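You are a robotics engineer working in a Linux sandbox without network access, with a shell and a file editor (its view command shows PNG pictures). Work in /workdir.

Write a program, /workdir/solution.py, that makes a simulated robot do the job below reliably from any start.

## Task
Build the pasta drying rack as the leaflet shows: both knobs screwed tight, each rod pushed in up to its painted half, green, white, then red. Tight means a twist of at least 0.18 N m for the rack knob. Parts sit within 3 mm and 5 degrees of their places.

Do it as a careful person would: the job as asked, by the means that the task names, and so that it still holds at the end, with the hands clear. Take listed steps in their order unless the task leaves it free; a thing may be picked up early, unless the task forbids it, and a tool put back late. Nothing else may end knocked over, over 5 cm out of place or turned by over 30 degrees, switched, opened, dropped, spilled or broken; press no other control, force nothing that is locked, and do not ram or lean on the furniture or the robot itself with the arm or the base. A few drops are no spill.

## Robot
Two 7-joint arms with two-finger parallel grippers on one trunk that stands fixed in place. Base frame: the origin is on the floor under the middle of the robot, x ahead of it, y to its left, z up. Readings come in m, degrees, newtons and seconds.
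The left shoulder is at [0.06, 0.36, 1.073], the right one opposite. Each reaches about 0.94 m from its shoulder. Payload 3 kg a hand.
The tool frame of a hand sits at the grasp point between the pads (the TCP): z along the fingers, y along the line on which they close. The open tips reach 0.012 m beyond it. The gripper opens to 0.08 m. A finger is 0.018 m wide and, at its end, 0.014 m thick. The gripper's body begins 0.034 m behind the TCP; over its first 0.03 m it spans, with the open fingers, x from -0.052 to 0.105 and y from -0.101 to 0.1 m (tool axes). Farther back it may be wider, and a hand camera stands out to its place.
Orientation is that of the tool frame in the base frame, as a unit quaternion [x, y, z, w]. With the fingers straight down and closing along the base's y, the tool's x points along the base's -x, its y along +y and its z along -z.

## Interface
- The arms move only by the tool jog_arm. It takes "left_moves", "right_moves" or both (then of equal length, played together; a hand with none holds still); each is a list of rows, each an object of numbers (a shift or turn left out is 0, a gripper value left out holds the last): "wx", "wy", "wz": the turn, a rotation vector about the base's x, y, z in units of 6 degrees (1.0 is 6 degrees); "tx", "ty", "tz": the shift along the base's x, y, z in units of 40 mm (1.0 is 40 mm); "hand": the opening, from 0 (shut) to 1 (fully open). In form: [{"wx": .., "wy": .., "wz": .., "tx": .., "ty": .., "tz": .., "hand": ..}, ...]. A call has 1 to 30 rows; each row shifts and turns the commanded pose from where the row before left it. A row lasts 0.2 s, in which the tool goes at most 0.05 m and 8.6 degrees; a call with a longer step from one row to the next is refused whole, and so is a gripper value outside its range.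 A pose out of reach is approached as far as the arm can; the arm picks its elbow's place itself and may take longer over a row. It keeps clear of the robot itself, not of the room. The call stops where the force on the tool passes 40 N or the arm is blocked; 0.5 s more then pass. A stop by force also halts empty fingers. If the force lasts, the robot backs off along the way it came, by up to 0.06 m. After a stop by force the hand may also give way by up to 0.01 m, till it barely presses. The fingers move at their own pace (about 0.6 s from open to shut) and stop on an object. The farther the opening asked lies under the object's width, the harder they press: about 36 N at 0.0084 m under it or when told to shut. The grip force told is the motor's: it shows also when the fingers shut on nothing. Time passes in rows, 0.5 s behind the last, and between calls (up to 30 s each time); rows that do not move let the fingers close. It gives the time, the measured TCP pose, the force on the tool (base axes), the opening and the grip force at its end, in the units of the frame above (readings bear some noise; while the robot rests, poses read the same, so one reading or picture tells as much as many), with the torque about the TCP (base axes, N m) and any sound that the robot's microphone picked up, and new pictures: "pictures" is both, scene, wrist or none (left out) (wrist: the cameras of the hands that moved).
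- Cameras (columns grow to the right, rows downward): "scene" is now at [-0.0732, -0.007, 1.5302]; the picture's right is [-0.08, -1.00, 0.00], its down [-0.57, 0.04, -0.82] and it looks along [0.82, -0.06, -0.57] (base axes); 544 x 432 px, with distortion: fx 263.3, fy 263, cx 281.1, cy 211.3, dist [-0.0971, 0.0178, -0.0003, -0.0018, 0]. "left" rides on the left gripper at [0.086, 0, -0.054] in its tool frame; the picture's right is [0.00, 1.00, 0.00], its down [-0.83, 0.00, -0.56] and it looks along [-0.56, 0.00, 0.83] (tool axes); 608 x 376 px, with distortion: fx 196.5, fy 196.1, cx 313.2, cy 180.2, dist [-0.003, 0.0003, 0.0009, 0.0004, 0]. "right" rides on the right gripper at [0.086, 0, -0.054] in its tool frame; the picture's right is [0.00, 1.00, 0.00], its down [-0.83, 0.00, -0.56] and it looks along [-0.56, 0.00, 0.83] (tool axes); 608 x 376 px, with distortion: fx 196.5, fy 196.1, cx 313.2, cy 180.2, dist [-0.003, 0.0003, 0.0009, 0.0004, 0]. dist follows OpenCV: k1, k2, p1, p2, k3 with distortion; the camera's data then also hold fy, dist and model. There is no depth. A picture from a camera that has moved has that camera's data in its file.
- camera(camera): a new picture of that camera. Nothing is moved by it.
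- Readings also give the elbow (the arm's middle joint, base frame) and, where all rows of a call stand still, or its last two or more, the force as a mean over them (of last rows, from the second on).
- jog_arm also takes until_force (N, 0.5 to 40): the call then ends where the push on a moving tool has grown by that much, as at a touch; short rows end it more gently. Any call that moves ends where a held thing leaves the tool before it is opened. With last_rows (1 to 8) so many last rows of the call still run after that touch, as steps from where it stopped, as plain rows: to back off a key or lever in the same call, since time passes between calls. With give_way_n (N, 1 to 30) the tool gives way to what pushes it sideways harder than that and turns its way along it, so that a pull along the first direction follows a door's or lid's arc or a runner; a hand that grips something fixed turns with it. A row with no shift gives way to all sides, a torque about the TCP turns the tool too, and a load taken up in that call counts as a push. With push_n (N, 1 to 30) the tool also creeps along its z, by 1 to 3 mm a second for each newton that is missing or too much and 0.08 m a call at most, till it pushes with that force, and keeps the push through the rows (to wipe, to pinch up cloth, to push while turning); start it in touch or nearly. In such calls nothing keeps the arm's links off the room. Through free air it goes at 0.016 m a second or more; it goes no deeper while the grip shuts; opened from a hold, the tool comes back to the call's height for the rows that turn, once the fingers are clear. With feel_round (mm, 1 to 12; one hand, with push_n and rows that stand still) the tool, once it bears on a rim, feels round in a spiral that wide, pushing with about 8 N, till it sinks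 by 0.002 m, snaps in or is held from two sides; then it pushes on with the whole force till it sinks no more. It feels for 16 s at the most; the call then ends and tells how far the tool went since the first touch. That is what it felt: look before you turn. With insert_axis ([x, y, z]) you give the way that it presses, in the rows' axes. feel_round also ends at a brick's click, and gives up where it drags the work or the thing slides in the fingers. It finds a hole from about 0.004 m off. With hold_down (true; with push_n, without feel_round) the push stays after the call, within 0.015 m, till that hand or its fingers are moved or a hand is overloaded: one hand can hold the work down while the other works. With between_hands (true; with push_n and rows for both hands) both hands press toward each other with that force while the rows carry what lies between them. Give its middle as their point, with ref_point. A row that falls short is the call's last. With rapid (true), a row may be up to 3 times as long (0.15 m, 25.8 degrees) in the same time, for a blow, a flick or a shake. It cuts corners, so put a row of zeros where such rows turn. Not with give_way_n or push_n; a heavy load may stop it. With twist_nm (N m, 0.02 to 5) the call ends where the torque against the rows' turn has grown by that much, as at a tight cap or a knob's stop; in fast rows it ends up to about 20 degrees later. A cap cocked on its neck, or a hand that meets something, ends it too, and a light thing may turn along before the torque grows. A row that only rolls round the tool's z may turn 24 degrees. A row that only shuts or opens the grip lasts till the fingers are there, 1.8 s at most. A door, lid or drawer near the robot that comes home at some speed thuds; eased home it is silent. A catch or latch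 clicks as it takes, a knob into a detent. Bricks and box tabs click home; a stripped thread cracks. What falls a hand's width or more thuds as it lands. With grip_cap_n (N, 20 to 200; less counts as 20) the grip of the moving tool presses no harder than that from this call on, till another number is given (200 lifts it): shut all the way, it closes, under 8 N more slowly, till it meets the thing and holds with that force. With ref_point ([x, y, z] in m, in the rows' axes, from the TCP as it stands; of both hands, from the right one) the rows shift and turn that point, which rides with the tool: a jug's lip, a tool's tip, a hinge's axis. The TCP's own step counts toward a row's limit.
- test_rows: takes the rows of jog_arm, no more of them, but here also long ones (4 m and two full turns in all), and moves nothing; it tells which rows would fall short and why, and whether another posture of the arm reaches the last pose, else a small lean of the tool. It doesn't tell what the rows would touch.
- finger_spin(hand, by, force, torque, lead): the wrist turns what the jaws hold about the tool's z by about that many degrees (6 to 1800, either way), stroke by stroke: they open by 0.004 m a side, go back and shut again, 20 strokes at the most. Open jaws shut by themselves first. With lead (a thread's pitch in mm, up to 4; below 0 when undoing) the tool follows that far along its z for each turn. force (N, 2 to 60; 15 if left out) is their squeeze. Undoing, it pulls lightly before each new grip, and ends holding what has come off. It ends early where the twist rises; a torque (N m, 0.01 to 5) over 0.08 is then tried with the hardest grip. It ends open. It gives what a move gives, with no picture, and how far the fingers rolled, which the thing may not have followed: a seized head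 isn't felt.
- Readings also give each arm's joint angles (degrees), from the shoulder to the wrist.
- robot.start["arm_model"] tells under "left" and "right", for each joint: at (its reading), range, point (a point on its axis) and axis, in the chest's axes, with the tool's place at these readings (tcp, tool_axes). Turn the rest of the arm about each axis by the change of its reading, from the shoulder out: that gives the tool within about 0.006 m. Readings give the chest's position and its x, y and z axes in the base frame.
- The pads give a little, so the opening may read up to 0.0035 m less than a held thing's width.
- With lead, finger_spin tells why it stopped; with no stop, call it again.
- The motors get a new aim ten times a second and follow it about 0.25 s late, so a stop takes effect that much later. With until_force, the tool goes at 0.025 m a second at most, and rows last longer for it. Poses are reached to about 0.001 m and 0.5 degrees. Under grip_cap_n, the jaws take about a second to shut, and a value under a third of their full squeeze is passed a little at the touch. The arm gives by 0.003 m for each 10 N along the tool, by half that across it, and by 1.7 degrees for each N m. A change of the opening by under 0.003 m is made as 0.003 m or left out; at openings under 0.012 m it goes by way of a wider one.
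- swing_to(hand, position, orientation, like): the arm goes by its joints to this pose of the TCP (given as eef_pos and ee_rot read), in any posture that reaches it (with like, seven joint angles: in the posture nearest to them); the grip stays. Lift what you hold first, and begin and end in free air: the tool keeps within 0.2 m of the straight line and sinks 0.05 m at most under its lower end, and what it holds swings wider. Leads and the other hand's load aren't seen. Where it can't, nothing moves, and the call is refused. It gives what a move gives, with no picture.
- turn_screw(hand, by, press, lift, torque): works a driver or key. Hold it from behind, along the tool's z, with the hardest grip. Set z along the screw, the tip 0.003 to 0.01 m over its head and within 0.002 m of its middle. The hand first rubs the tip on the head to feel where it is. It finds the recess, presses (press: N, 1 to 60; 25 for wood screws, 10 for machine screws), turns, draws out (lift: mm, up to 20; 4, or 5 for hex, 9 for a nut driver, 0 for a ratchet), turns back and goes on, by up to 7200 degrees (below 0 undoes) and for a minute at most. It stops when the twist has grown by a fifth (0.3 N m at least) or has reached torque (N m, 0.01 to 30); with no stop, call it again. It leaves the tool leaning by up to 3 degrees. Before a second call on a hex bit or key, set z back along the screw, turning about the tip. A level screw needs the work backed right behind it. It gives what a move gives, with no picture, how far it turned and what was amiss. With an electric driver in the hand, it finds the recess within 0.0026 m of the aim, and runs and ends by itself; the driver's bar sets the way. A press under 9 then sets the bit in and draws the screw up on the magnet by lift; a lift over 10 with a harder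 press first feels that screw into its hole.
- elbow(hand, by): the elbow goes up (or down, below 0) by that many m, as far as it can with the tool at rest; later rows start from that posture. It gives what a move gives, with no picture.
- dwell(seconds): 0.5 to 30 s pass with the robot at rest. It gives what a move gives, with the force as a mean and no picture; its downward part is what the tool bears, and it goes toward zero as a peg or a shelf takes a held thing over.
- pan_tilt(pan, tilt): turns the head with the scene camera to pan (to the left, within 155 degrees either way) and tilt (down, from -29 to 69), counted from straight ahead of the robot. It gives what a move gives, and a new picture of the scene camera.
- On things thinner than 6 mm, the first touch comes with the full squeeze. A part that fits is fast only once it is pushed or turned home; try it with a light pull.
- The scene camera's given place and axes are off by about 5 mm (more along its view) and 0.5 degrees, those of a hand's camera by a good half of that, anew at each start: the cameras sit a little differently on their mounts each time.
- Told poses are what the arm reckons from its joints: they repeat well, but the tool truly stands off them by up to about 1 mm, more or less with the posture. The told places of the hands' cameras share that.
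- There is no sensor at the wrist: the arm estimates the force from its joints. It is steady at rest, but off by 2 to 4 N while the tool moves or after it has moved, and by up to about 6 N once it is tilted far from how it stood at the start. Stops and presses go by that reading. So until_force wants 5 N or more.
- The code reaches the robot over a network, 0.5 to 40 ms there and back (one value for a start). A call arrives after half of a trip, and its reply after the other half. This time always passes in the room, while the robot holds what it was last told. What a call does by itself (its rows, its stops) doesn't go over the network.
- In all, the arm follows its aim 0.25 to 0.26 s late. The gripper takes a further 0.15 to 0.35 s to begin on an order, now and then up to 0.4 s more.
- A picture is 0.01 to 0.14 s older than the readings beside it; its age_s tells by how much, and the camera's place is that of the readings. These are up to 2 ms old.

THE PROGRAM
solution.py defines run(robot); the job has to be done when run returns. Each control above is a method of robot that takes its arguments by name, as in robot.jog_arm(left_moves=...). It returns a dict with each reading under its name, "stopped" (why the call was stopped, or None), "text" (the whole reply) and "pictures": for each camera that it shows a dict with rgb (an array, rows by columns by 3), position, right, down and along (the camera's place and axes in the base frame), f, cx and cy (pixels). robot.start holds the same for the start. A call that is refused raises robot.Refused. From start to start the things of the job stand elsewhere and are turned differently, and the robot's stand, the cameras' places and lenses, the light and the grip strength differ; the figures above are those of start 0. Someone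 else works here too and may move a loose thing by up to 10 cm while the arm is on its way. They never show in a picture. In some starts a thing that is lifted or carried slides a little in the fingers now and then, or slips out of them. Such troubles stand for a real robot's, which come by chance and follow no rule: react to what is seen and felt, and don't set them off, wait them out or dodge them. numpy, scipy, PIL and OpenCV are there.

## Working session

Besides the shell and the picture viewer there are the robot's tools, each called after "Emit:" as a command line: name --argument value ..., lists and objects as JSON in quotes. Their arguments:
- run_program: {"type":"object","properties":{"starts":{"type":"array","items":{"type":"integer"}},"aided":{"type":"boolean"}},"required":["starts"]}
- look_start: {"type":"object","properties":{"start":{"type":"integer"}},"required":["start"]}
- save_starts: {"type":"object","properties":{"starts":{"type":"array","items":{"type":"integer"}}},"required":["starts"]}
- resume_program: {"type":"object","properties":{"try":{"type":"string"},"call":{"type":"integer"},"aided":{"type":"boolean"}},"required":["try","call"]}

Start 0 reads:
t: 0.0
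left_eef_pos: [0.5785, 0.1355, 1.0485]
left_ee_rot: [0.0, 1.0, 0.0, 0.0]
left_contact_force: [0.0, 0.1, 0.0]
left_wrist_torque: [-0.01, 0.0, 0.0]
left_opening: 0.08
left_finger_force: 0.1
left_joint angles: [18.3, 4.1, 5.2, 116.8, -0.4, 59.0, 23.7]
left_elbow: [0.1571, 0.3199, 1.3819]
right_eef_pos: [0.47, -0.3233, 1.0791]
right_ee_rot: [-0.001, 1.0, 0.0, 0.0]
right_contact_force: [0.0, 0.0, 0.1]
right_wrist_torque: [0.0, 0.0, -0.01]
right_opening: 0.08
right_finger_force: 0.0
right_joint angles: [0.5, -24.2, 4.3, 142.3, 1.9, 61.8, 3.4]
right_elbow: [0.0061, -0.3539, 1.395]
chest position: [-0.0001, 0.0001, 1.0731]
chest axes: [[1.0, 0.0, 0.0], [0.0, 1.0, 0.0], [0.0, 0.0, 1.0]]
head pan, tilt: [-4.4, 34.8]
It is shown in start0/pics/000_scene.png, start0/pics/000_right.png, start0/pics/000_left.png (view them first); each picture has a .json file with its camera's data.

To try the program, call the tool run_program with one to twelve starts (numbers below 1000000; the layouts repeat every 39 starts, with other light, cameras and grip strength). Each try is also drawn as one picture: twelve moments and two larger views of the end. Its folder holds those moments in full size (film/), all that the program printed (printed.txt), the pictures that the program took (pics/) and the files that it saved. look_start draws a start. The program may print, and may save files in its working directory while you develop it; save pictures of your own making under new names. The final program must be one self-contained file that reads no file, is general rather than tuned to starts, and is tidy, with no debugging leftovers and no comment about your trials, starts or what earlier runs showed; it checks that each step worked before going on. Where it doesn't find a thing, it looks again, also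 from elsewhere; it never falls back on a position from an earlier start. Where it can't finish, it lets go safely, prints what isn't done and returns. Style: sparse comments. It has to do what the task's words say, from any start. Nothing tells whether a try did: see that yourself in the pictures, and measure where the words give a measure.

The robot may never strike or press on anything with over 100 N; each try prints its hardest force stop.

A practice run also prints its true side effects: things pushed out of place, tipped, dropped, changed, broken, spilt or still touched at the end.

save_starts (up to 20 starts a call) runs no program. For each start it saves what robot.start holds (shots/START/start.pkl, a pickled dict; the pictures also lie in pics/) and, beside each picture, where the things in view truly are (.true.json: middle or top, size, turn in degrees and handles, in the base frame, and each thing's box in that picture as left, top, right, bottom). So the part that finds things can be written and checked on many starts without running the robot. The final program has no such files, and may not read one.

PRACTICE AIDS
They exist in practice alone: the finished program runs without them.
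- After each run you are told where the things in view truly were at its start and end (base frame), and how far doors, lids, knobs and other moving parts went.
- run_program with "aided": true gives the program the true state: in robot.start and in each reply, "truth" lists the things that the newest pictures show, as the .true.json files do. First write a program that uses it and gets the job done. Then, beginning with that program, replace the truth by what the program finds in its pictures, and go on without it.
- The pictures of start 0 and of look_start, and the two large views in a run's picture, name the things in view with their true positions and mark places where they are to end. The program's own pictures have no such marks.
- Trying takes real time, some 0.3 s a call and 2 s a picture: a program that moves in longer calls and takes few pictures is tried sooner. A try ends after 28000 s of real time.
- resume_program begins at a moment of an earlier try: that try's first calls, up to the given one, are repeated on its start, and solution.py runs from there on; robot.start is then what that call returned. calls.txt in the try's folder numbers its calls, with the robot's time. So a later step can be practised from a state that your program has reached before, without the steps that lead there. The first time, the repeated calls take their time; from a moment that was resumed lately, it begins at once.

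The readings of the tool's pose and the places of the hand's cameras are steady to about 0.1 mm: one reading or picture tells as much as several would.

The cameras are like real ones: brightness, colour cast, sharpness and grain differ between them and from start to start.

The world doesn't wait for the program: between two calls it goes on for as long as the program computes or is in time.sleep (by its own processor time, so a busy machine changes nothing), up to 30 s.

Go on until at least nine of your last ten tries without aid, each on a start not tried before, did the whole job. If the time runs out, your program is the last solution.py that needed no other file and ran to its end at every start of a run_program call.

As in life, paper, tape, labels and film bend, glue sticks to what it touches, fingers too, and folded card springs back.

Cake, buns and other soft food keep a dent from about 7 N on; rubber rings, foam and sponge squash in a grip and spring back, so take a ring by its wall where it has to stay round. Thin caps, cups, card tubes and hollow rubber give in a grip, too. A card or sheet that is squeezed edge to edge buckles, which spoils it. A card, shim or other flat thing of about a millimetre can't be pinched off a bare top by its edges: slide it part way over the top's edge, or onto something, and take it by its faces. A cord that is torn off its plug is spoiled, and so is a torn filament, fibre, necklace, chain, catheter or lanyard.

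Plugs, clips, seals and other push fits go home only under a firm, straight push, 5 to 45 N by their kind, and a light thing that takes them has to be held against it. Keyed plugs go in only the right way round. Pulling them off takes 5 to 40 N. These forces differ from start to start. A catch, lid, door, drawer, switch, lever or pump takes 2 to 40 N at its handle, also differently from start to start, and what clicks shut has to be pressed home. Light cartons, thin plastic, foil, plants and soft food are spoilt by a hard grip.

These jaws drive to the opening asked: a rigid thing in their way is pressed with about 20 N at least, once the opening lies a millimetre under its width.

```bash
cd /workdir; ls -laR . | head -50; cat start0/pics/*.json; nproc; free -g; python3 -c "import cv2, numpy, scipy; print(cv2.__version__, numpy.__version__, scipy.__version__)"
```

```text
.:
total 16
drwxr-xr-x  4 agent agent 4096 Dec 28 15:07 .
drwxr-xr-x 22 root  root  4096 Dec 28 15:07 ..
drwxr-xr-x  2 agent agent 4096 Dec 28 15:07 pics
drwxr-xr-x  3 agent agent 4096 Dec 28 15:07 start0

./pics:
total 8
drwxr-xr-x 2 agent agent 4096 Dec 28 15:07 .
drwxr-xr-x 4 agent agent 4096 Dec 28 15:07 ..

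./start0:
total 12
drwxr-xr-x 3 agent agent 4096 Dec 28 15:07 .
drwxr-xr-x 4 agent agent 4096 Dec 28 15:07 ..
drwxr-xr-x 2 agent agent 4096 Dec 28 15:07 pics

./start0/pics:
total 1048
drwxr-xr-x 2 agent agent   4096 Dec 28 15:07 .
drwxr-xr-x 3 agent agent   4096 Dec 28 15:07 ..
-rw-r--r-- 1 agent agent    273 Jan  1  1970 000_left.json
-rw-r--r-- 1 agent agent 354004 Jan  1  1970 000_left.png
-rw-r--r-- 1 agent agent    271 Jan  1  1970 000_right.json
-rw-r--r-- 1 agent agent 336809 Jan  1  1970 000_right.png
-rw-r--r-- 1 agent agent    279 Jan  1  1970 000_scene.json
-rw-r--r-- 1 agent agent 355451 Jan  1  1970 000_scene.png
{"position": [0.4927, 0.1373, 1.103], "right": [-0.0009, 1.0, -0.0013], "down": [0.8261, 0.0015, 0.5635], "along": [0.5635, -0.0006, -0.8261], "f": 196.5, "cx": 313.2, "cy": 180.2, "fy": 196.1, "dist": [-0.003, 0.0003, 0.0009, 0.0004, 0], "model": "radial", "age_s": 0.046}{"position": [0.3839, -0.3235, 1.1333], "right": [-0.0021, 1.0, -0.0014], "down": [0.8261, 0.0025, 0.5635], "along": [0.5635, 0.0, -0.8261], "f": 196.5, "cx": 313.2, "cy": 180.2, "fy": 196.1, "dist": [-0.003, 0.0003, 0.0009, 0.0004, 0], "model": "radial", "age_s": 0.031}{"position": [-0.0732, -0.007, 1.5302], "right": [-0.0766, -0.9971, 0.0], "down": [-0.5687, 0.0437, -0.8214], "along": [0.819, -0.0629, -0.5704], "f": 263.3, "cx": 281.1, "cy": 211.3, "fy": 263.0, "dist": [-0.0971, 0.0178, -0.0003, -0.0018, 0], "model": "radial", "age_s": 0.026}2
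               total        used        free      shared  buff/cache   available
Mem:               3           0           3           0           0           3
Swap:              0           0           0
4.12.0 2.3.5 1.16.1
```

View /workdir/start0/pics/000_scene.png

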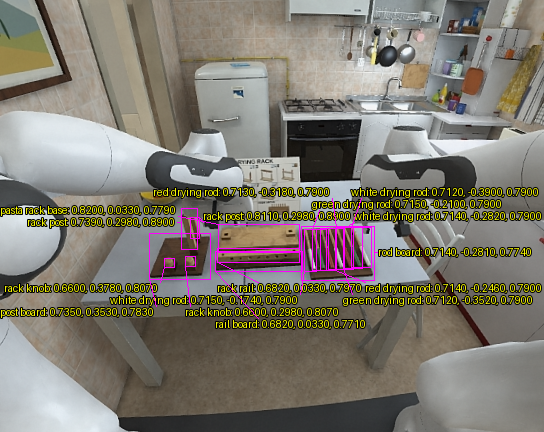

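View /workdir/start0/pics/000_right.png

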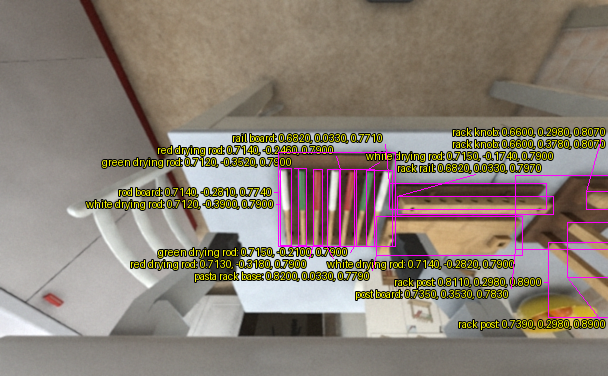

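View /workdir/start0/pics/000_left.png

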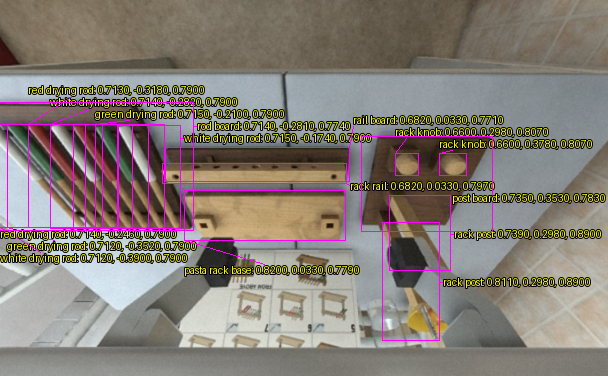

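Emit:
save_starts --starts '[0,1,2,3,4,5,6,7,8,9,10,11,12,13,14,15,16,17,18,19]'

```text
shots/0: start.pkl, pics/000_scene.true.json, pics/000_right.true.json, pics/000_left.true.json
shots/1: start.pkl, pics/000_scene.true.json, pics/000_right.true.json, pics/000_left.true.json
shots/2: start.pkl, pics/000_scene.true.json, pics/000_right.true.json, pics/000_left.true.json
shots/3: start.pkl, pics/000_scene.true.json, pics/000_right.true.json, pics/000_left.true.json
shots/4: start.pkl, pics/000_scene.true.json, pics/000_right.true.json, pics/000_left.true.json
shots/5: start.pkl, pics/000_scene.true.json, pics/000_right.true.json, pics/000_left.true.json
shots/6: start.pkl, pics/000_scene.true.json, pics/000_right.true.json, pics/000_left.true.json
shots/7: start.pkl, pics/000_scene.true.json, pics/000_right.true.json, pics/000_left.true.json
shots/8: start.pkl, pics/000_scene.true.json, pics/000_right.true.json, pics/000_left.true.json
shots/9: start.pkl, pics/000_scene.true.json, pics/000_right.true.json, pics/000_left.true.json
shots/10: start.pkl, pics/000_scene.true.json, pics/000_right.true.json, pics/000_left.true.json
shots/11: start.pkl, pics/000_scene.true.json, pics/000_right.true.json, pics/000_left.true.json
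shots/12: start.pkl, pics/000_scene.true.json, pics/000_right.true.json, pics/000_left.true.json
shots/13: start.pkl, pics/000_scene.true.json, pics/000_right.true.json, pics/000_left.true.json
shots/14: start.pkl, pics/000_scene.true.json, pics/000_right.true.json, pics/000_left.true.json
shots/15: start.pkl, pics/000_scene.true.json, pics/000_right.true.json, pics/000_left.true.json
shots/16: start.pkl, pics/000_scene.true.json, pics/000_right.true.json, pics/000_left.true.json
shots/17: start.pkl, pics/000_scene.true.json, pics/000_right.true.json, pics/000_left.true.json
shots/18: start.pkl, pics/000_scene.true.json, pics/000_right.true.json, pics/000_left.true.json
shots/19: start.pkl, pics/000_scene.true.json, pics/000_right.true.json, pics/000_left.true.json
```

```bash
cd /workdir; ls -laR . | head -60
```

```text
.:
total 20
drwxr-xr-x  5 agent agent 4096 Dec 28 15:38 .
drwxr-xr-x 22 root  root  4096 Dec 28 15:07 ..
drwxr-xr-x  2 agent agent 4096 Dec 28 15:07 pics
drwxr-xr-x 22 agent agent 4096 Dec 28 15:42 shots
drwxr-xr-x  3 agent agent 4096 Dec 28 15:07 start0

./pics:
total 8
drwxr-xr-x 2 agent agent 4096 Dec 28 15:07 .
drwxr-xr-x 5 agent agent 4096 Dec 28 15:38 ..

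./shots:
total 88
drwxr-xr-x 22 agent agent 4096 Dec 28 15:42 .
drwxr-xr-x  5 agent agent 4096 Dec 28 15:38 ..
drwxr-xr-x  3 agent agent 4096 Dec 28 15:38 0
drwxr-xr-x  3 agent agent 4096 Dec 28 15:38 1
drwxr-xr-x  3 agent agent 4096 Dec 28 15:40 10
drwxr-xr-x  3 agent agent 4096 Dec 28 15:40 11
drwxr-xr-x  3 agent agent 4096 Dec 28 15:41 12
drwxr-xr-x  3 agent agent 4096 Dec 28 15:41 13
drwxr-xr-x  3 agent agent 4096 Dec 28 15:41 14
drwxr-xr-x  3 agent agent 4096 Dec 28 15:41 15
drwxr-xr-x  3 agent agent 4096 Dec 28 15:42 16
drwxr-xr-x  3 agent agent 4096 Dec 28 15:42 17
drwxr-xr-x  3 agent agent 4096 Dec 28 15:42 18
drwxr-xr-x  3 agent agent 4096 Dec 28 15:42 19
drwxr-xr-x  3 agent agent 4096 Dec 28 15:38 2
drwxr-xr-x  3 agent agent 4096 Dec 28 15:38 3
drwxr-xr-x  3 agent agent 4096 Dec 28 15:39 4
drwxr-xr-x  3 agent agent 4096 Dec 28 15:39 5
drwxr-xr-x  3 agent agent 4096 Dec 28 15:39 6
drwxr-xr-x  3 agent agent 4096 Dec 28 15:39 7
drwxr-xr-x  3 agent agent 4096 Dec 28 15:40 8
drwxr-xr-x  3 agent agent 4096 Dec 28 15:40 9

./shots/0:
total 2048
drwxr-xr-x  3 agent agent    4096 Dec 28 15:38 .
drwxr-xr-x 22 agent agent    4096 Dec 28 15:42 ..
drwxr-xr-x  2 agent agent    4096 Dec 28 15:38 pics
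-rw-r--r--  1 agent agent 2081725 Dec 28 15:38 start.pkl

./shots/0/pics:
total 1016
drwxr-xr-x 2 agent agent   4096 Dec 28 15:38 .
drwxr-xr-x 3 agent agent   4096 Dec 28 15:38 ..
-rw-r--r-- 1 agent agent    273 Jan  1  1970 000_left.json
-rw-r--r-- 1 agent agent 342990 Jan  1  1970 000_left.png
-rw-r--r-- 1 agent agent   2795 Jan  1  1970 000_left.true.json
-rw-r--r-- 1 agent agent    271 Jan  1  1970 000_right.json
-rw-r--r-- 1 agent agent 321224 Jan  1  1970 000_right.png
-rw-r--r-- 1 agent agent   2804 Jan  1  1970 000_right.true.json
-rw-r--r-- 1 agent agent    279 Jan  1  1970 000_scene.json
-rw-r--r-- 1 agent agent 338885 Jan  1  1970 000_scene.png
-rw-r--r-- 1 agent agent   2804 Jan  1  1970 000_scene.true.json

./shots/1:
```

```bash
cd /workdir; cat shots/0/pics/000_scene.true.json; echo; python3 -c "
import pickle
d=pickle.load(open('shots/0/start.pkl','rb'))
for k,v in d.items():
    if k=='pictures':
        for c,p in v.items(): print(c,{a:(b if a!='rgb' else b.shape) for a,b in p.items()})
    else: print(k,':',v)
"
```

```text
{"time_s": 0.0, "things": [{"name": "rack post", "centre": [0.739, 0.298, 0.89], "size": [0.024, 0.024, 0.229], "yaw": -90.0, "tilt": 0, "foot_top_z": [0.776, 1.005], "box": [181, 208, 197, 249]}, {"name": "rack post", "centre": [0.811, 0.298, 0.89], "size": [0.024, 0.024, 0.229], "yaw": -90.0, "tilt": 0, "foot_top_z": [0.776, 1.005], "box": [190, 217, 199, 238]}, {"name": "rack rail", "centre": [0.682, 0.033, 0.797], "size": [0.315, 0.026, 0.03], "yaw": -90.0, "tilt": 0, "foot_top_z": [0.782, 0.812], "box": [217, 248, 299, 262]}, {"name": "green drying rod", "centre": [0.715, -0.21, 0.79], "size": [0.015, 0.015, 0.236], "yaw": -91.0, "tilt": 90, "foot_top_z": [0.781, 0.799], "box": [312, 229, 326, 270]}, {"name": "green drying rod",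 "centre": [0.712, -0.352, 0.79], "size": [0.015, 0.015, 0.236], "yaw": -91.0, "tilt": 90, "foot_top_z": [0.781, 0.799], "box": [343, 227, 362, 268]}, {"name": "white drying rod", "centre": [0.715, -0.174, 0.79], "size": [0.015, 0.015, 0.236], "yaw": -91.0, "tilt": 90, "foot_top_z": [0.781, 0.799], "box": [304, 229, 316, 271]}, {"name": "white drying rod", "centre": [0.714, -0.282, 0.79], "size": [0.015, 0.015, 0.236], "yaw": -91.0, "tilt": 90, "foot_top_z": [0.781, 0.799], "box": [328, 228, 344, 269]}, {"name": "white drying rod", "centre": [0.712, -0.39, 0.79], "size": [0.015, 0.015, 0.236], "yaw": -91.0, "tilt": 90, "foot_top_z": [0.781, 0.799], "box": [351, 227, 371, 267]}, {"name": "red drying rod", "centre": [0.714, -0.246, 0.79], "size": [0.015, 0.015, 0.236], "yaw": -91.0, "tilt": 90, "foot_top_z": [0.781, 0.799], "box": [320, 228, 335, 270]}, {"name": "red drying rod", "centre": [0.713, -0.318, 0.79], "size": [0.015, 0.015, 0.236], "yaw": -91.0, "tilt": 90, "foot_top_z": [0.781, 0.799], "box": [336, 227, 353, 269]}, {"name": "rack knob", "centre": [0.66, 0.378, 0.807], "size": [0.032, 0.032, 0.027], "yaw": -90.0, "tilt": 0, "foot_top_z": [0.794, 0.821], "box": [164, 258, 174, 267]}, {"name": "rack knob", "centre": [0.66, 0.298, 0.807], "size": [0.032, 0.032, 0.027], "yaw": -90.0, "tilt": 0, "foot_top_z": [0.794, 0.821], "box": [185, 256, 195, 266]}, {"name": "rail board", "centre": [0.682, 0.033, 0.771], "size": [0.34, 0.07, 0.022], "yaw": -90.0, "tilt": 0, "foot_top_z": [0.76, 0.782], "box": [215, 251, 302, 271]}, {"name": "pasta rack base", "centre": [0.82, 0.033, 0.779], "size": [0.34, 0.14, 0.038], "yaw": -90.0, "tilt": 0, "foot_top_z": [0.76, 0.798], "box": [218, 224, 299, 252]}, {"name": "post board", "centre": [0.735, 0.353, 0.783], "size": [0.2, 0.22, 0.047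], "yaw": -90.0, "tilt": 0, "foot_top_z": [0.76, 0.807], "box": [149, 233, 210, 279]}, {"name": "rod board", "centre": [0.714, -0.281, 0.774], "size": [0.242, 0.29, 0.028], "yaw": -91.0, "tilt": 0, "foot_top_z": [0.76, 0.788], "box": [301, 226, 374, 280]}]}
stopped : None
text : t: 0.0
left_eef_pos: [0.5785, 0.1355, 1.0485]
left_ee_rot: [0.0, 1.0, 0.0, 0.0]
left_contact_force: [0.0, 0.1, 0.0]
left_wrist_torque: [-0.01, 0.0, 0.0]
left_opening: 0.08
left_finger_force: 0.1
left_joint angles: [18.3, 4.1, 5.2, 116.8, -0.4, 59.0, 23.7]
left_elbow: [0.1571, 0.3199, 1.3819]
right_eef_pos: [0.47, -0.3233, 1.0791]
right_ee_rot: [-0.001, 1.0, 0.0, 0.0]
right_contact_force: [0.0, 0.0, 0.1]
right_wrist_torque: [0.0, 0.0, -0.01]
right_opening: 0.08
right_finger_force: 0.0
right_joint angles: [0.5, -24.2, 4.3, 142.3, 1.9, 61.8, 3.4]
right_elbow: [0.0061, -0.3539, 1.395]
chest position: [-0.0001, 0.0001, 1.0731]
chest axes: [[1.0, 0.0, 0.0], [0.0, 1.0, 0.0], [0.0, 0.0, 1.0]]
head pan, tilt: [-4.4, 34.8]
t : 0.0
left_eef_pos : [0.5785, 0.1355, 1.0485]
left_ee_rot : [0.0, 1.0, 0.0, 0.0]
left_contact_force : [0.0, 0.1, 0.0]
left_wrist_torque : [-0.01, 0.0, 0.0]
left_opening : 0.08
left_finger_force : 0.1
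left_joint angles : [18.3, 4.1, 5.2, 116.8, -0.4, 59.0, 23.7]
left_elbow : [0.1571, 0.3199, 1.3819]
right_eef_pos : [0.47, -0.3233, 1.0791]
right_ee_rot : [-0.001, 1.0, 0.0, 0.0]
right_contact_force : [0.0, 0.0, 0.1]
right_wrist_torque : [0.0, 0.0, -0.01]
right_opening : 0.08
right_finger_force : 0.0
right_joint angles : [0.5, -24.2, 4.3, 142.3, 1.9, 61.8, 3.4]
right_elbow : [0.0061, -0.3539, 1.395]
chest position : [-0.0001, 0.0001, 1.0731]
chest axes : [[1.0, 0.0, 0.0], [0.0, 1.0, 0.0], [0.0, 0.0, 1.0]]
head pan, tilt : [-4.4, 34.8]
scene {'position': array([-0.0732, -0.007 ,  1.5302]), 'right': array([-0.0766, -0.9971,  0.    ]), 'down': array([-0.5687,  0.0437, -0.8214]), 'along': array([ 0.819 , -0.0629, -0.5704]), 'f': 263.3, 'cx': 281.1, 'cy': 211.3, 'fy': 263.0, 'dist': array([-0.0971,  0.0178, -0.0003, -0.0018,  0.    ]), 'model': 'radial', 'age_s': 0.026, 'rgb': (432, 544, 3)}
right {'position': array([ 0.3839, -0.3235,  1.1333]), 'right': array([-0.0021,  1.    , -0.0014]), 'down': array([0.8261, 0.0025, 0.5635]), 'along': array([ 0.5635,  0.    , -0.8261]), 'f': 196.5, 'cx': 313.2, 'cy': 180.2, 'fy': 196.1, 'dist': array([-0.003 ,  0.0003,  0.0009,  0.0004,  0.    ]), 'model': 'radial', 'age_s': 0.031, 'rgb': (376, 608, 3)}
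left {'position': array([0.4927, 0.1373, 1.103 ]), 'right': array([-9.0e-04,  1.0e+00, -1.3e-03]), 'down': array([0.8261, 0.0015, 0.5635]), 'along': array([ 5.635e-01, -6.000e-04, -8.261e-01]), 'f': 196.5, 'cx': 313.2, 'cy': 180.2, 'fy': 196.1, 'dist': array([-0.003 ,  0.0003,  0.0009,  0.0004,  0.    ]), 'model': 'radial', 'age_s': 0.046, 'rgb': (376, 608, 3)}
arm_model : {'left': {'at': [18.26, 4.15, 5.24, 116.82, -0.42, 59.01, 23.69], 'range': [[-164.0, 164.0], [-99.0, 99.0], [-164.0, 164.0], [6.0, 174.0], [-164.0, 164.0], [-33.0, 179.0], [-209.0, 119.0]], 'point': [[0.06, 0.36, 0.0], [0.06, 0.36, 0.0], [0.0817, 0.3528, 0.3152], [0.1572, 0.32, 0.3092], [0.4978, 0.1711, 0.1825], [0.4978, 0.1711, 0.1825], [0.5784, 0.1357, 0.0755]], 'axis': [[0.0, 0.0, -1.0], [0.3133, 0.9497, 0.0], [-0.0687, 0.0227, -0.9974], [0.3985, 0.9171, -0.0066], [-0.7852, 0.3449, 0.5144], [0.402, 0.9157, -0.0003], [-0.0005, 0.0005, 1.0]], 'slides': [False, False, False, False, False, False, False], 'tcp': [0.5785, 0.1356, -0.0245], 'tool_axes': [[-1.0, 0.0002, -0.0005], [0.0002, 1.0, -0.0005], [0.0005, -0.0005, -1.0]]}, 'right': {'at': [0.51, -24.17, 4.27, 142.33, 1.93, 61.75, 3.43], 'range': [[-164.0, 164.0], [-99.0, 99.0], [-164.0, 164.0], [6.0, 174.0], [-164.0, 164.0], [-33.0, 179.0], [-209.0, 119.0]], 'point': [[0.06, -0.36, 0.0], [0.06, -0.36, 0.0], [-0.0694, -0.3611, 0.2883], [0.0056, -0.3543, 0.322], [0.3821, -0.3287, 0.2131], [0.3821, -0.3287, 0.2131], [0.47, -0.3234, 0.1062]], 'axis': [[0.0, 0.0, 1.0], [-0.0088, 1.0, 0.0], [-0.4094, -0.0036, 0.9124], [-0.0768, 0.9966, -0.0305], [0.8796, 0.0533, -0.4727], [-0.061, 0.9981, -0.0009], [0.0007, -0.0008, -1.0]], 'slides': [False, False, False, False, False, False, False], 'tcp': [0.4701, -0.3235, 0.0062], 'tool_axes': [[-1.0, -0.0011, -0.0007],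 [-0.0011, 1.0, -0.0008], [0.0007, -0.0008, -1.0]]}}
```

```bash
cd /workdir; mkdir -p v; python3 -c "
from PIL import Image
W=Image.new('RGB',(544*4,300*5))
for i in range(20):
    im=Image.open(f'shots/{i}/pics/000_scene.png'); print(im.size,end=' ')
    W.paste(im.crop((0,60,544,360)),((i%4)*544,(i//4)*300))
W.save('v/all_scene.png')
im=Image.open('shots/0/pics/000_left.png'); im.resize((608*3,376*3),Image.LANCZOS).rotate(180).save('v/l0.png')
im=Image.open('shots/0/pics/000_scene.png'); im.crop((120,130,420,320)).resize((1500,950),Image.LANCZOS).save('v/s0.png')
"
```

```text
(544, 432) (544, 432) (544, 432) (544, 432) (544, 432) (544, 432) (544, 432) (544, 432) (544, 432) (544, 432) (544, 432) (544, 432) (544, 432) (544, 432) (544, 432) (544, 432) (544, 432) (544, 432) (544, 432) (544, 432) 
```

View /workdir/v/all_scene.png

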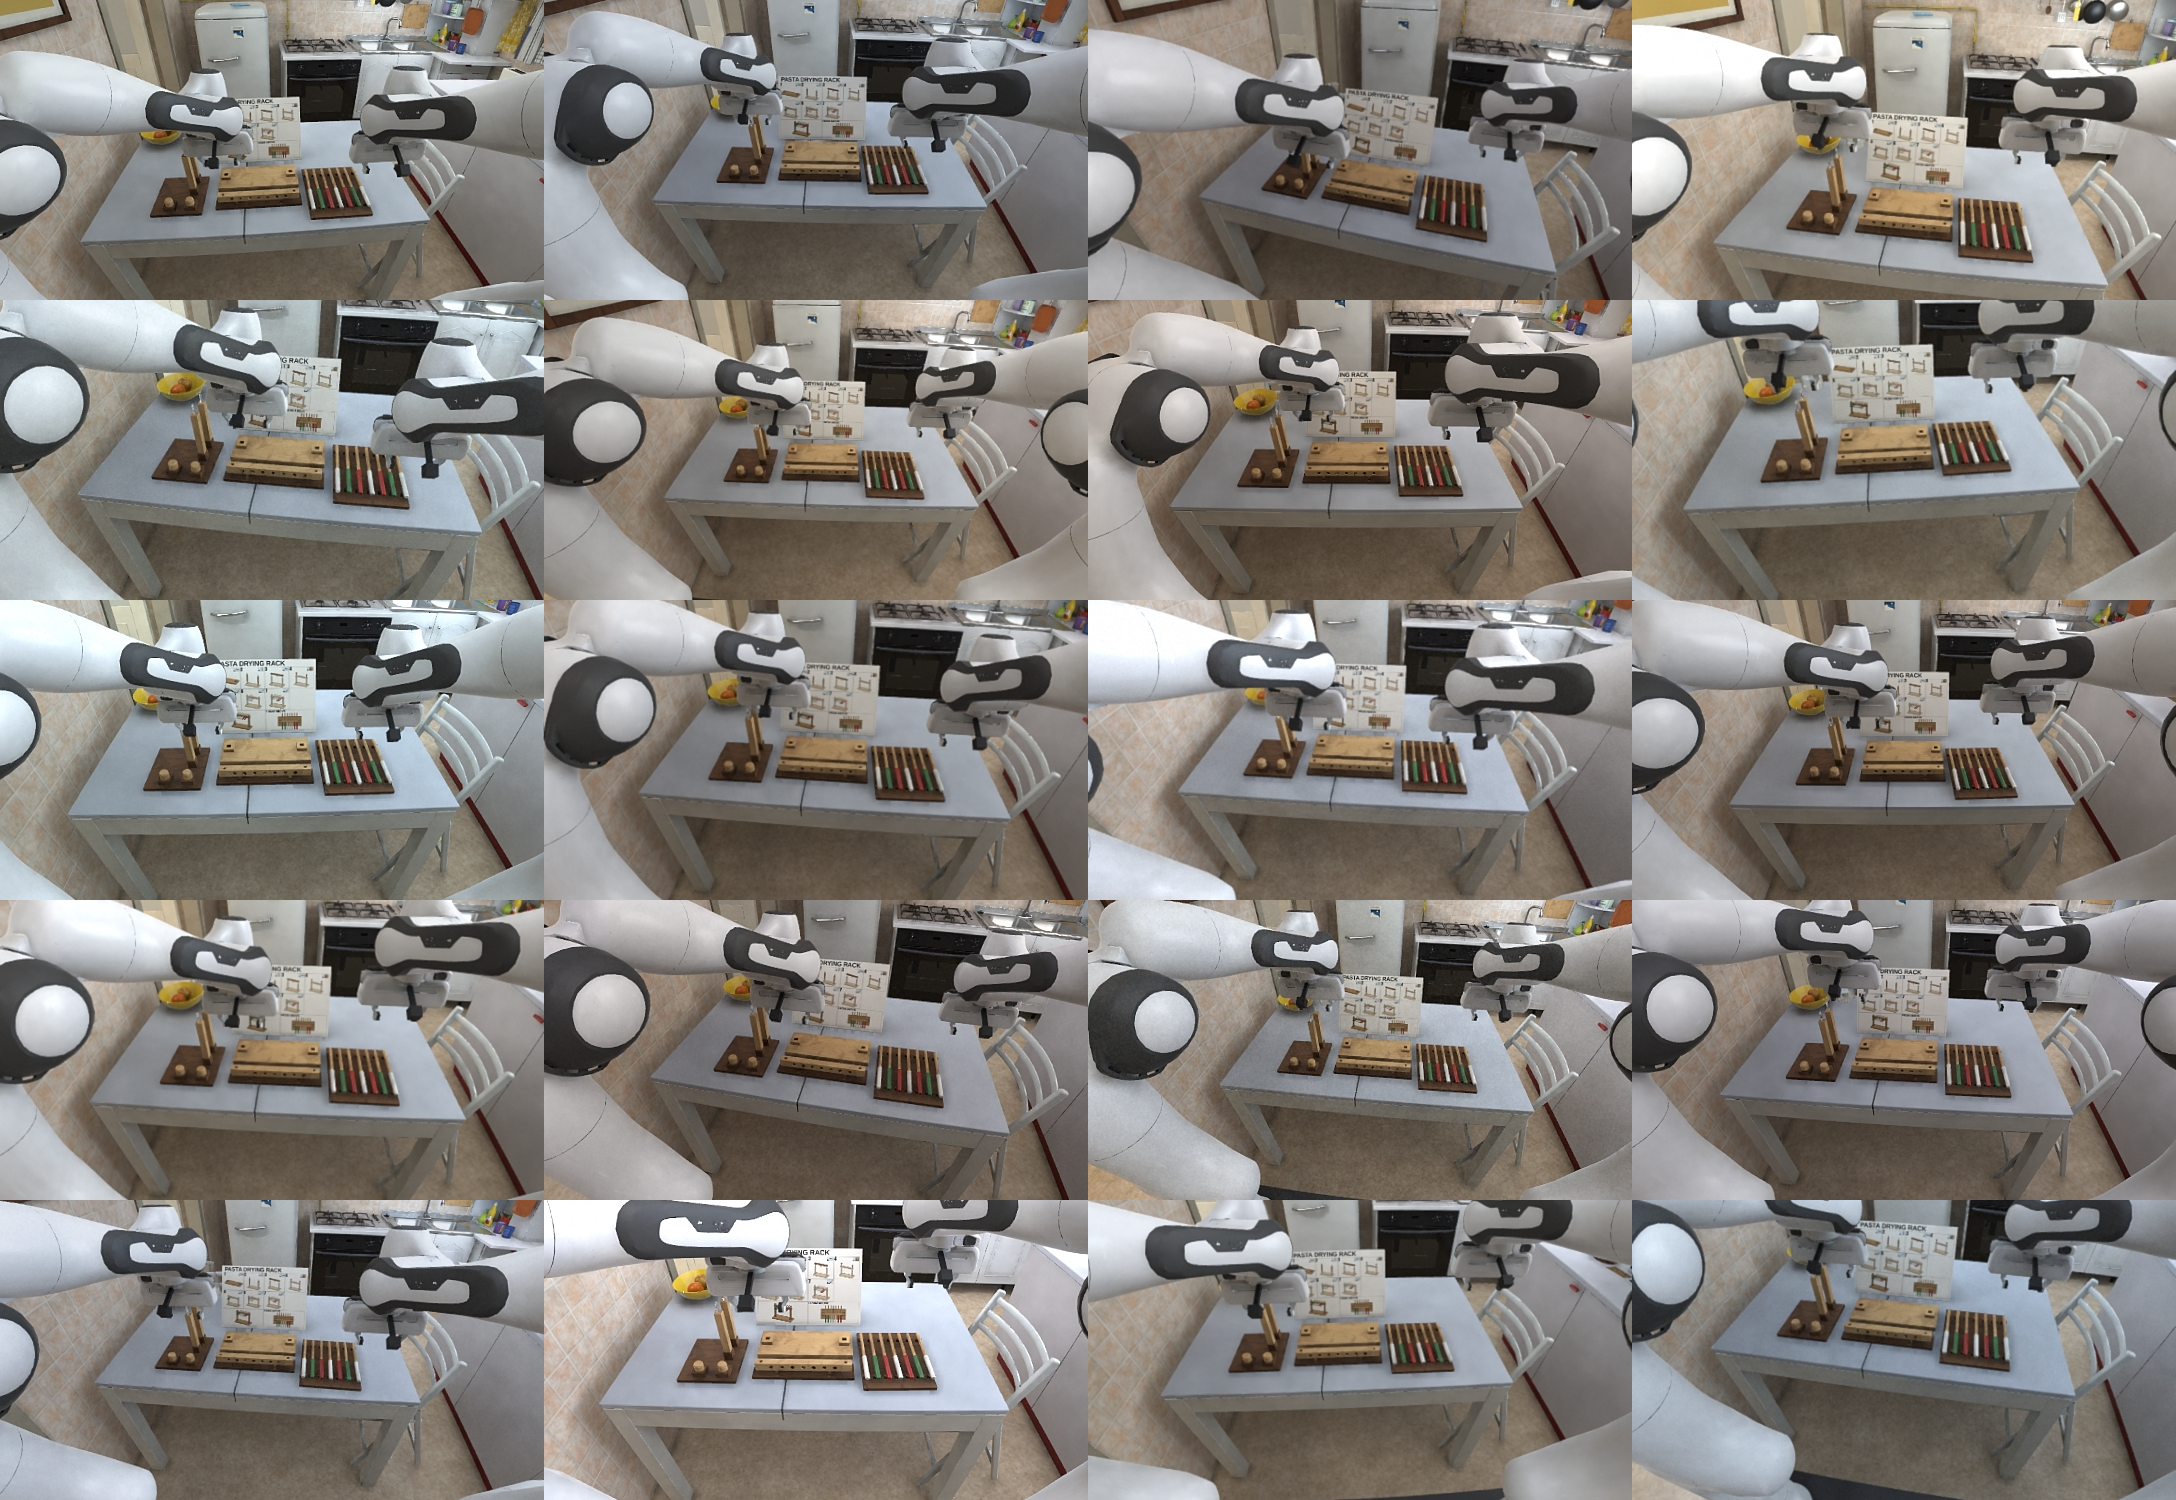

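View /workdir/v/l0.png

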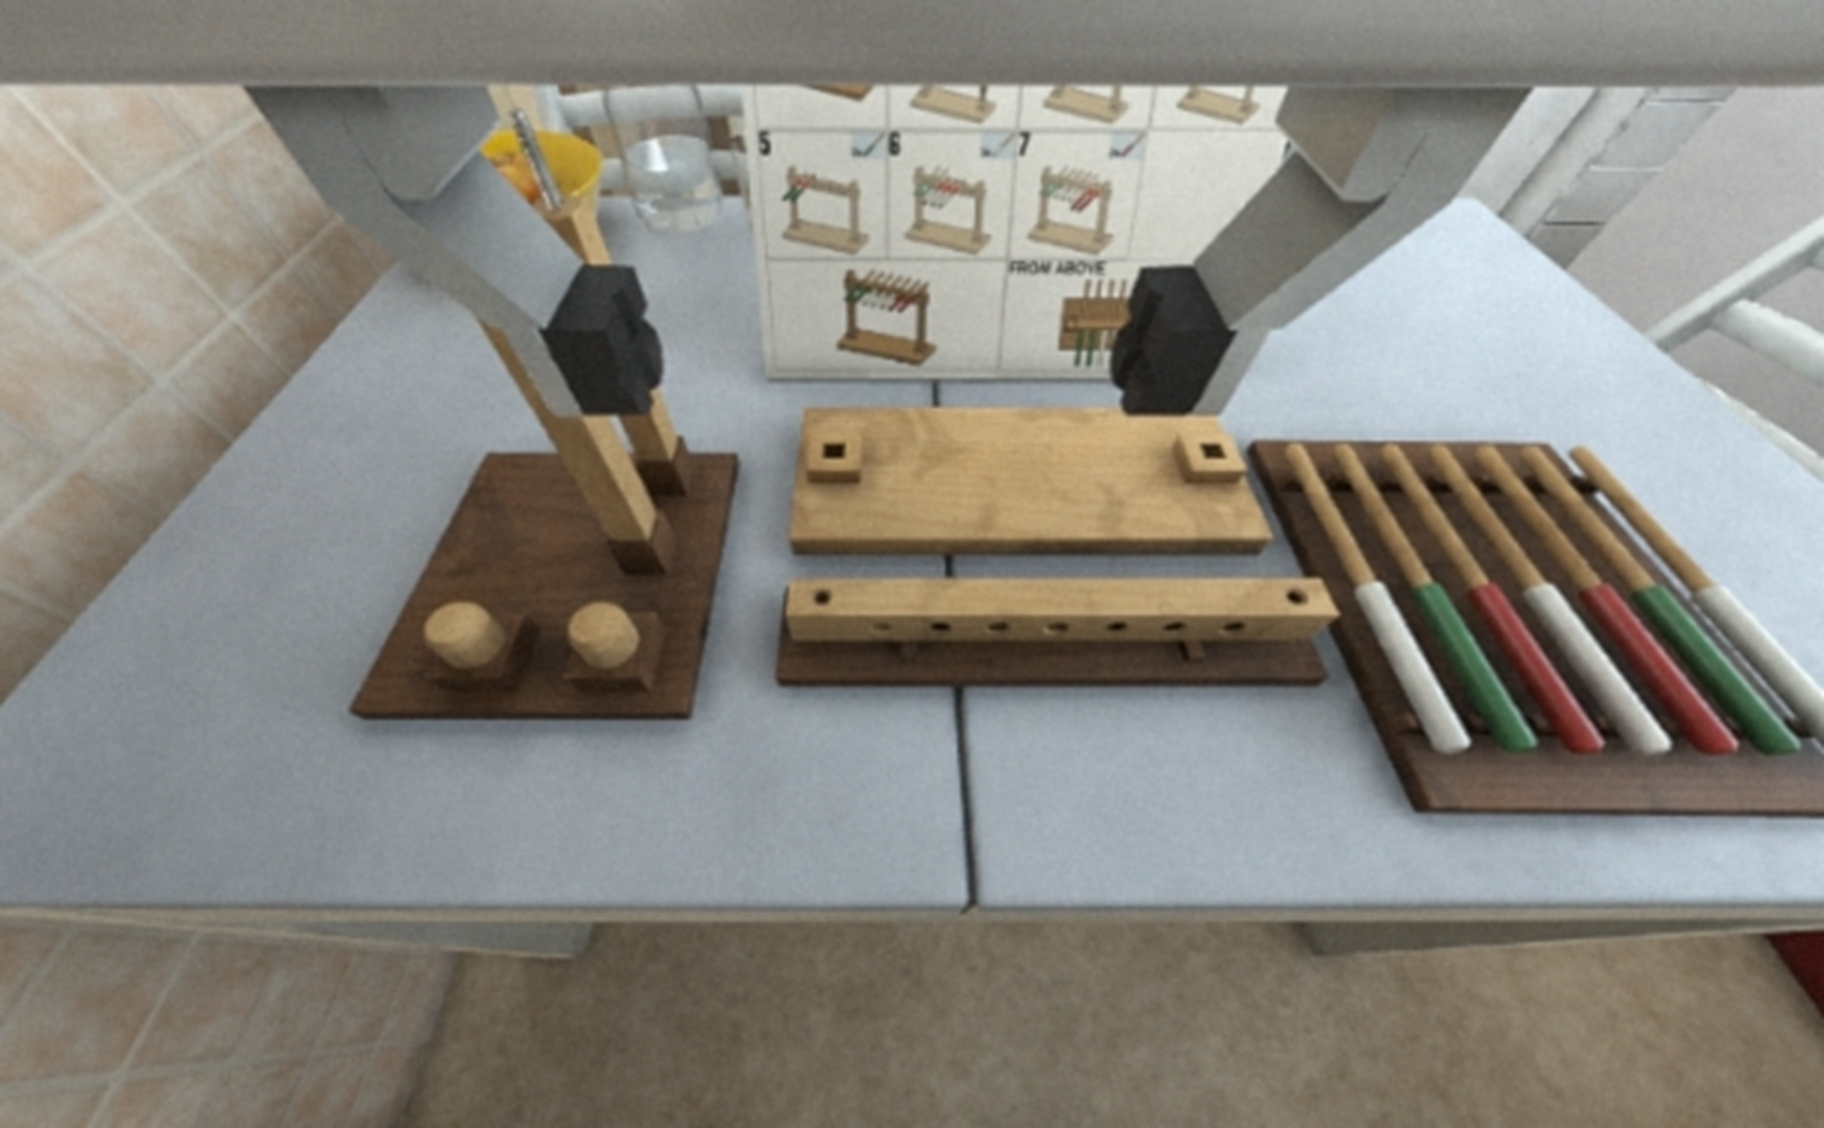

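View /workdir/v/s0.png

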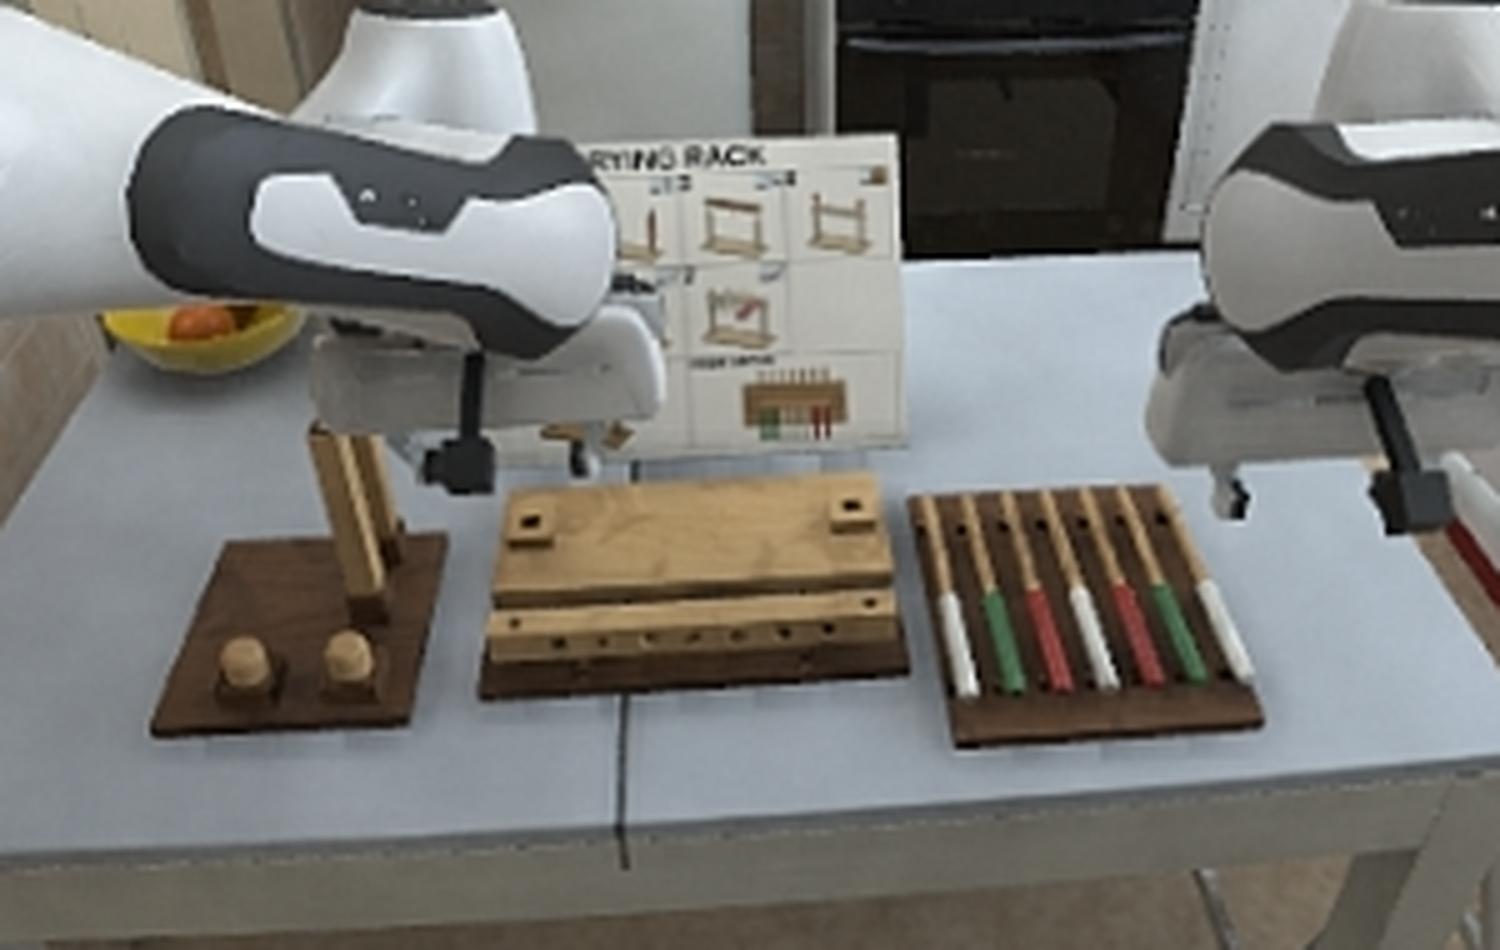

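Emit:
save_starts --starts '[20,21,22,23,24,25,26,27,28,29,30,31,32,33,34,35,36,37,38]'

```text
shots/20: start.pkl, pics/000_scene.true.json, pics/000_right.true.json, pics/000_left.true.json
shots/21: start.pkl, pics/000_scene.true.json, pics/000_right.true.json, pics/000_left.true.json
shots/22: start.pkl, pics/000_scene.true.json, pics/000_right.true.json, pics/000_left.true.json
shots/23: start.pkl, pics/000_scene.true.json, pics/000_right.true.json, pics/000_left.true.json
shots/24: start.pkl, pics/000_scene.true.json, pics/000_right.true.json, pics/000_left.true.json
shots/25: start.pkl, pics/000_scene.true.json, pics/000_right.true.json, pics/000_left.true.json
shots/26: start.pkl, pics/000_scene.true.json, pics/000_right.true.json, pics/000_left.true.json
shots/27: start.pkl, pics/000_scene.true.json, pics/000_right.true.json, pics/000_left.true.json
shots/28: start.pkl, pics/000_scene.true.json, pics/000_right.true.json, pics/000_left.true.json
shots/29: start.pkl, pics/000_scene.true.json, pics/000_right.true.json, pics/000_left.true.json
shots/30: start.pkl, pics/000_scene.true.json, pics/000_right.true.json, pics/000_left.true.json
shots/31: start.pkl, pics/000_scene.true.json, pics/000_right.true.json, pics/000_left.true.json
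shots/32: start.pkl, pics/000_scene.true.json, pics/000_right.true.json, pics/000_left.true.json
shots/33: start.pkl, pics/000_scene.true.json, pics/000_right.true.json, pics/000_left.true.json
shots/34: start.pkl, pics/000_scene.true.json, pics/000_right.true.json, pics/000_left.true.json
shots/35: start.pkl, pics/000_scene.true.json, pics/000_right.true.json, pics/000_left.true.json
shots/36: start.pkl, pics/000_scene.true.json, pics/000_right.true.json, pics/000_left.true.json
shots/37: start.pkl, pics/000_scene.true.json, pics/000_right.true.json, pics/000_left.true.json
shots/38: start.pkl, pics/000_scene.true.json, pics/000_right.true.json, pics/000_left.true.json
```

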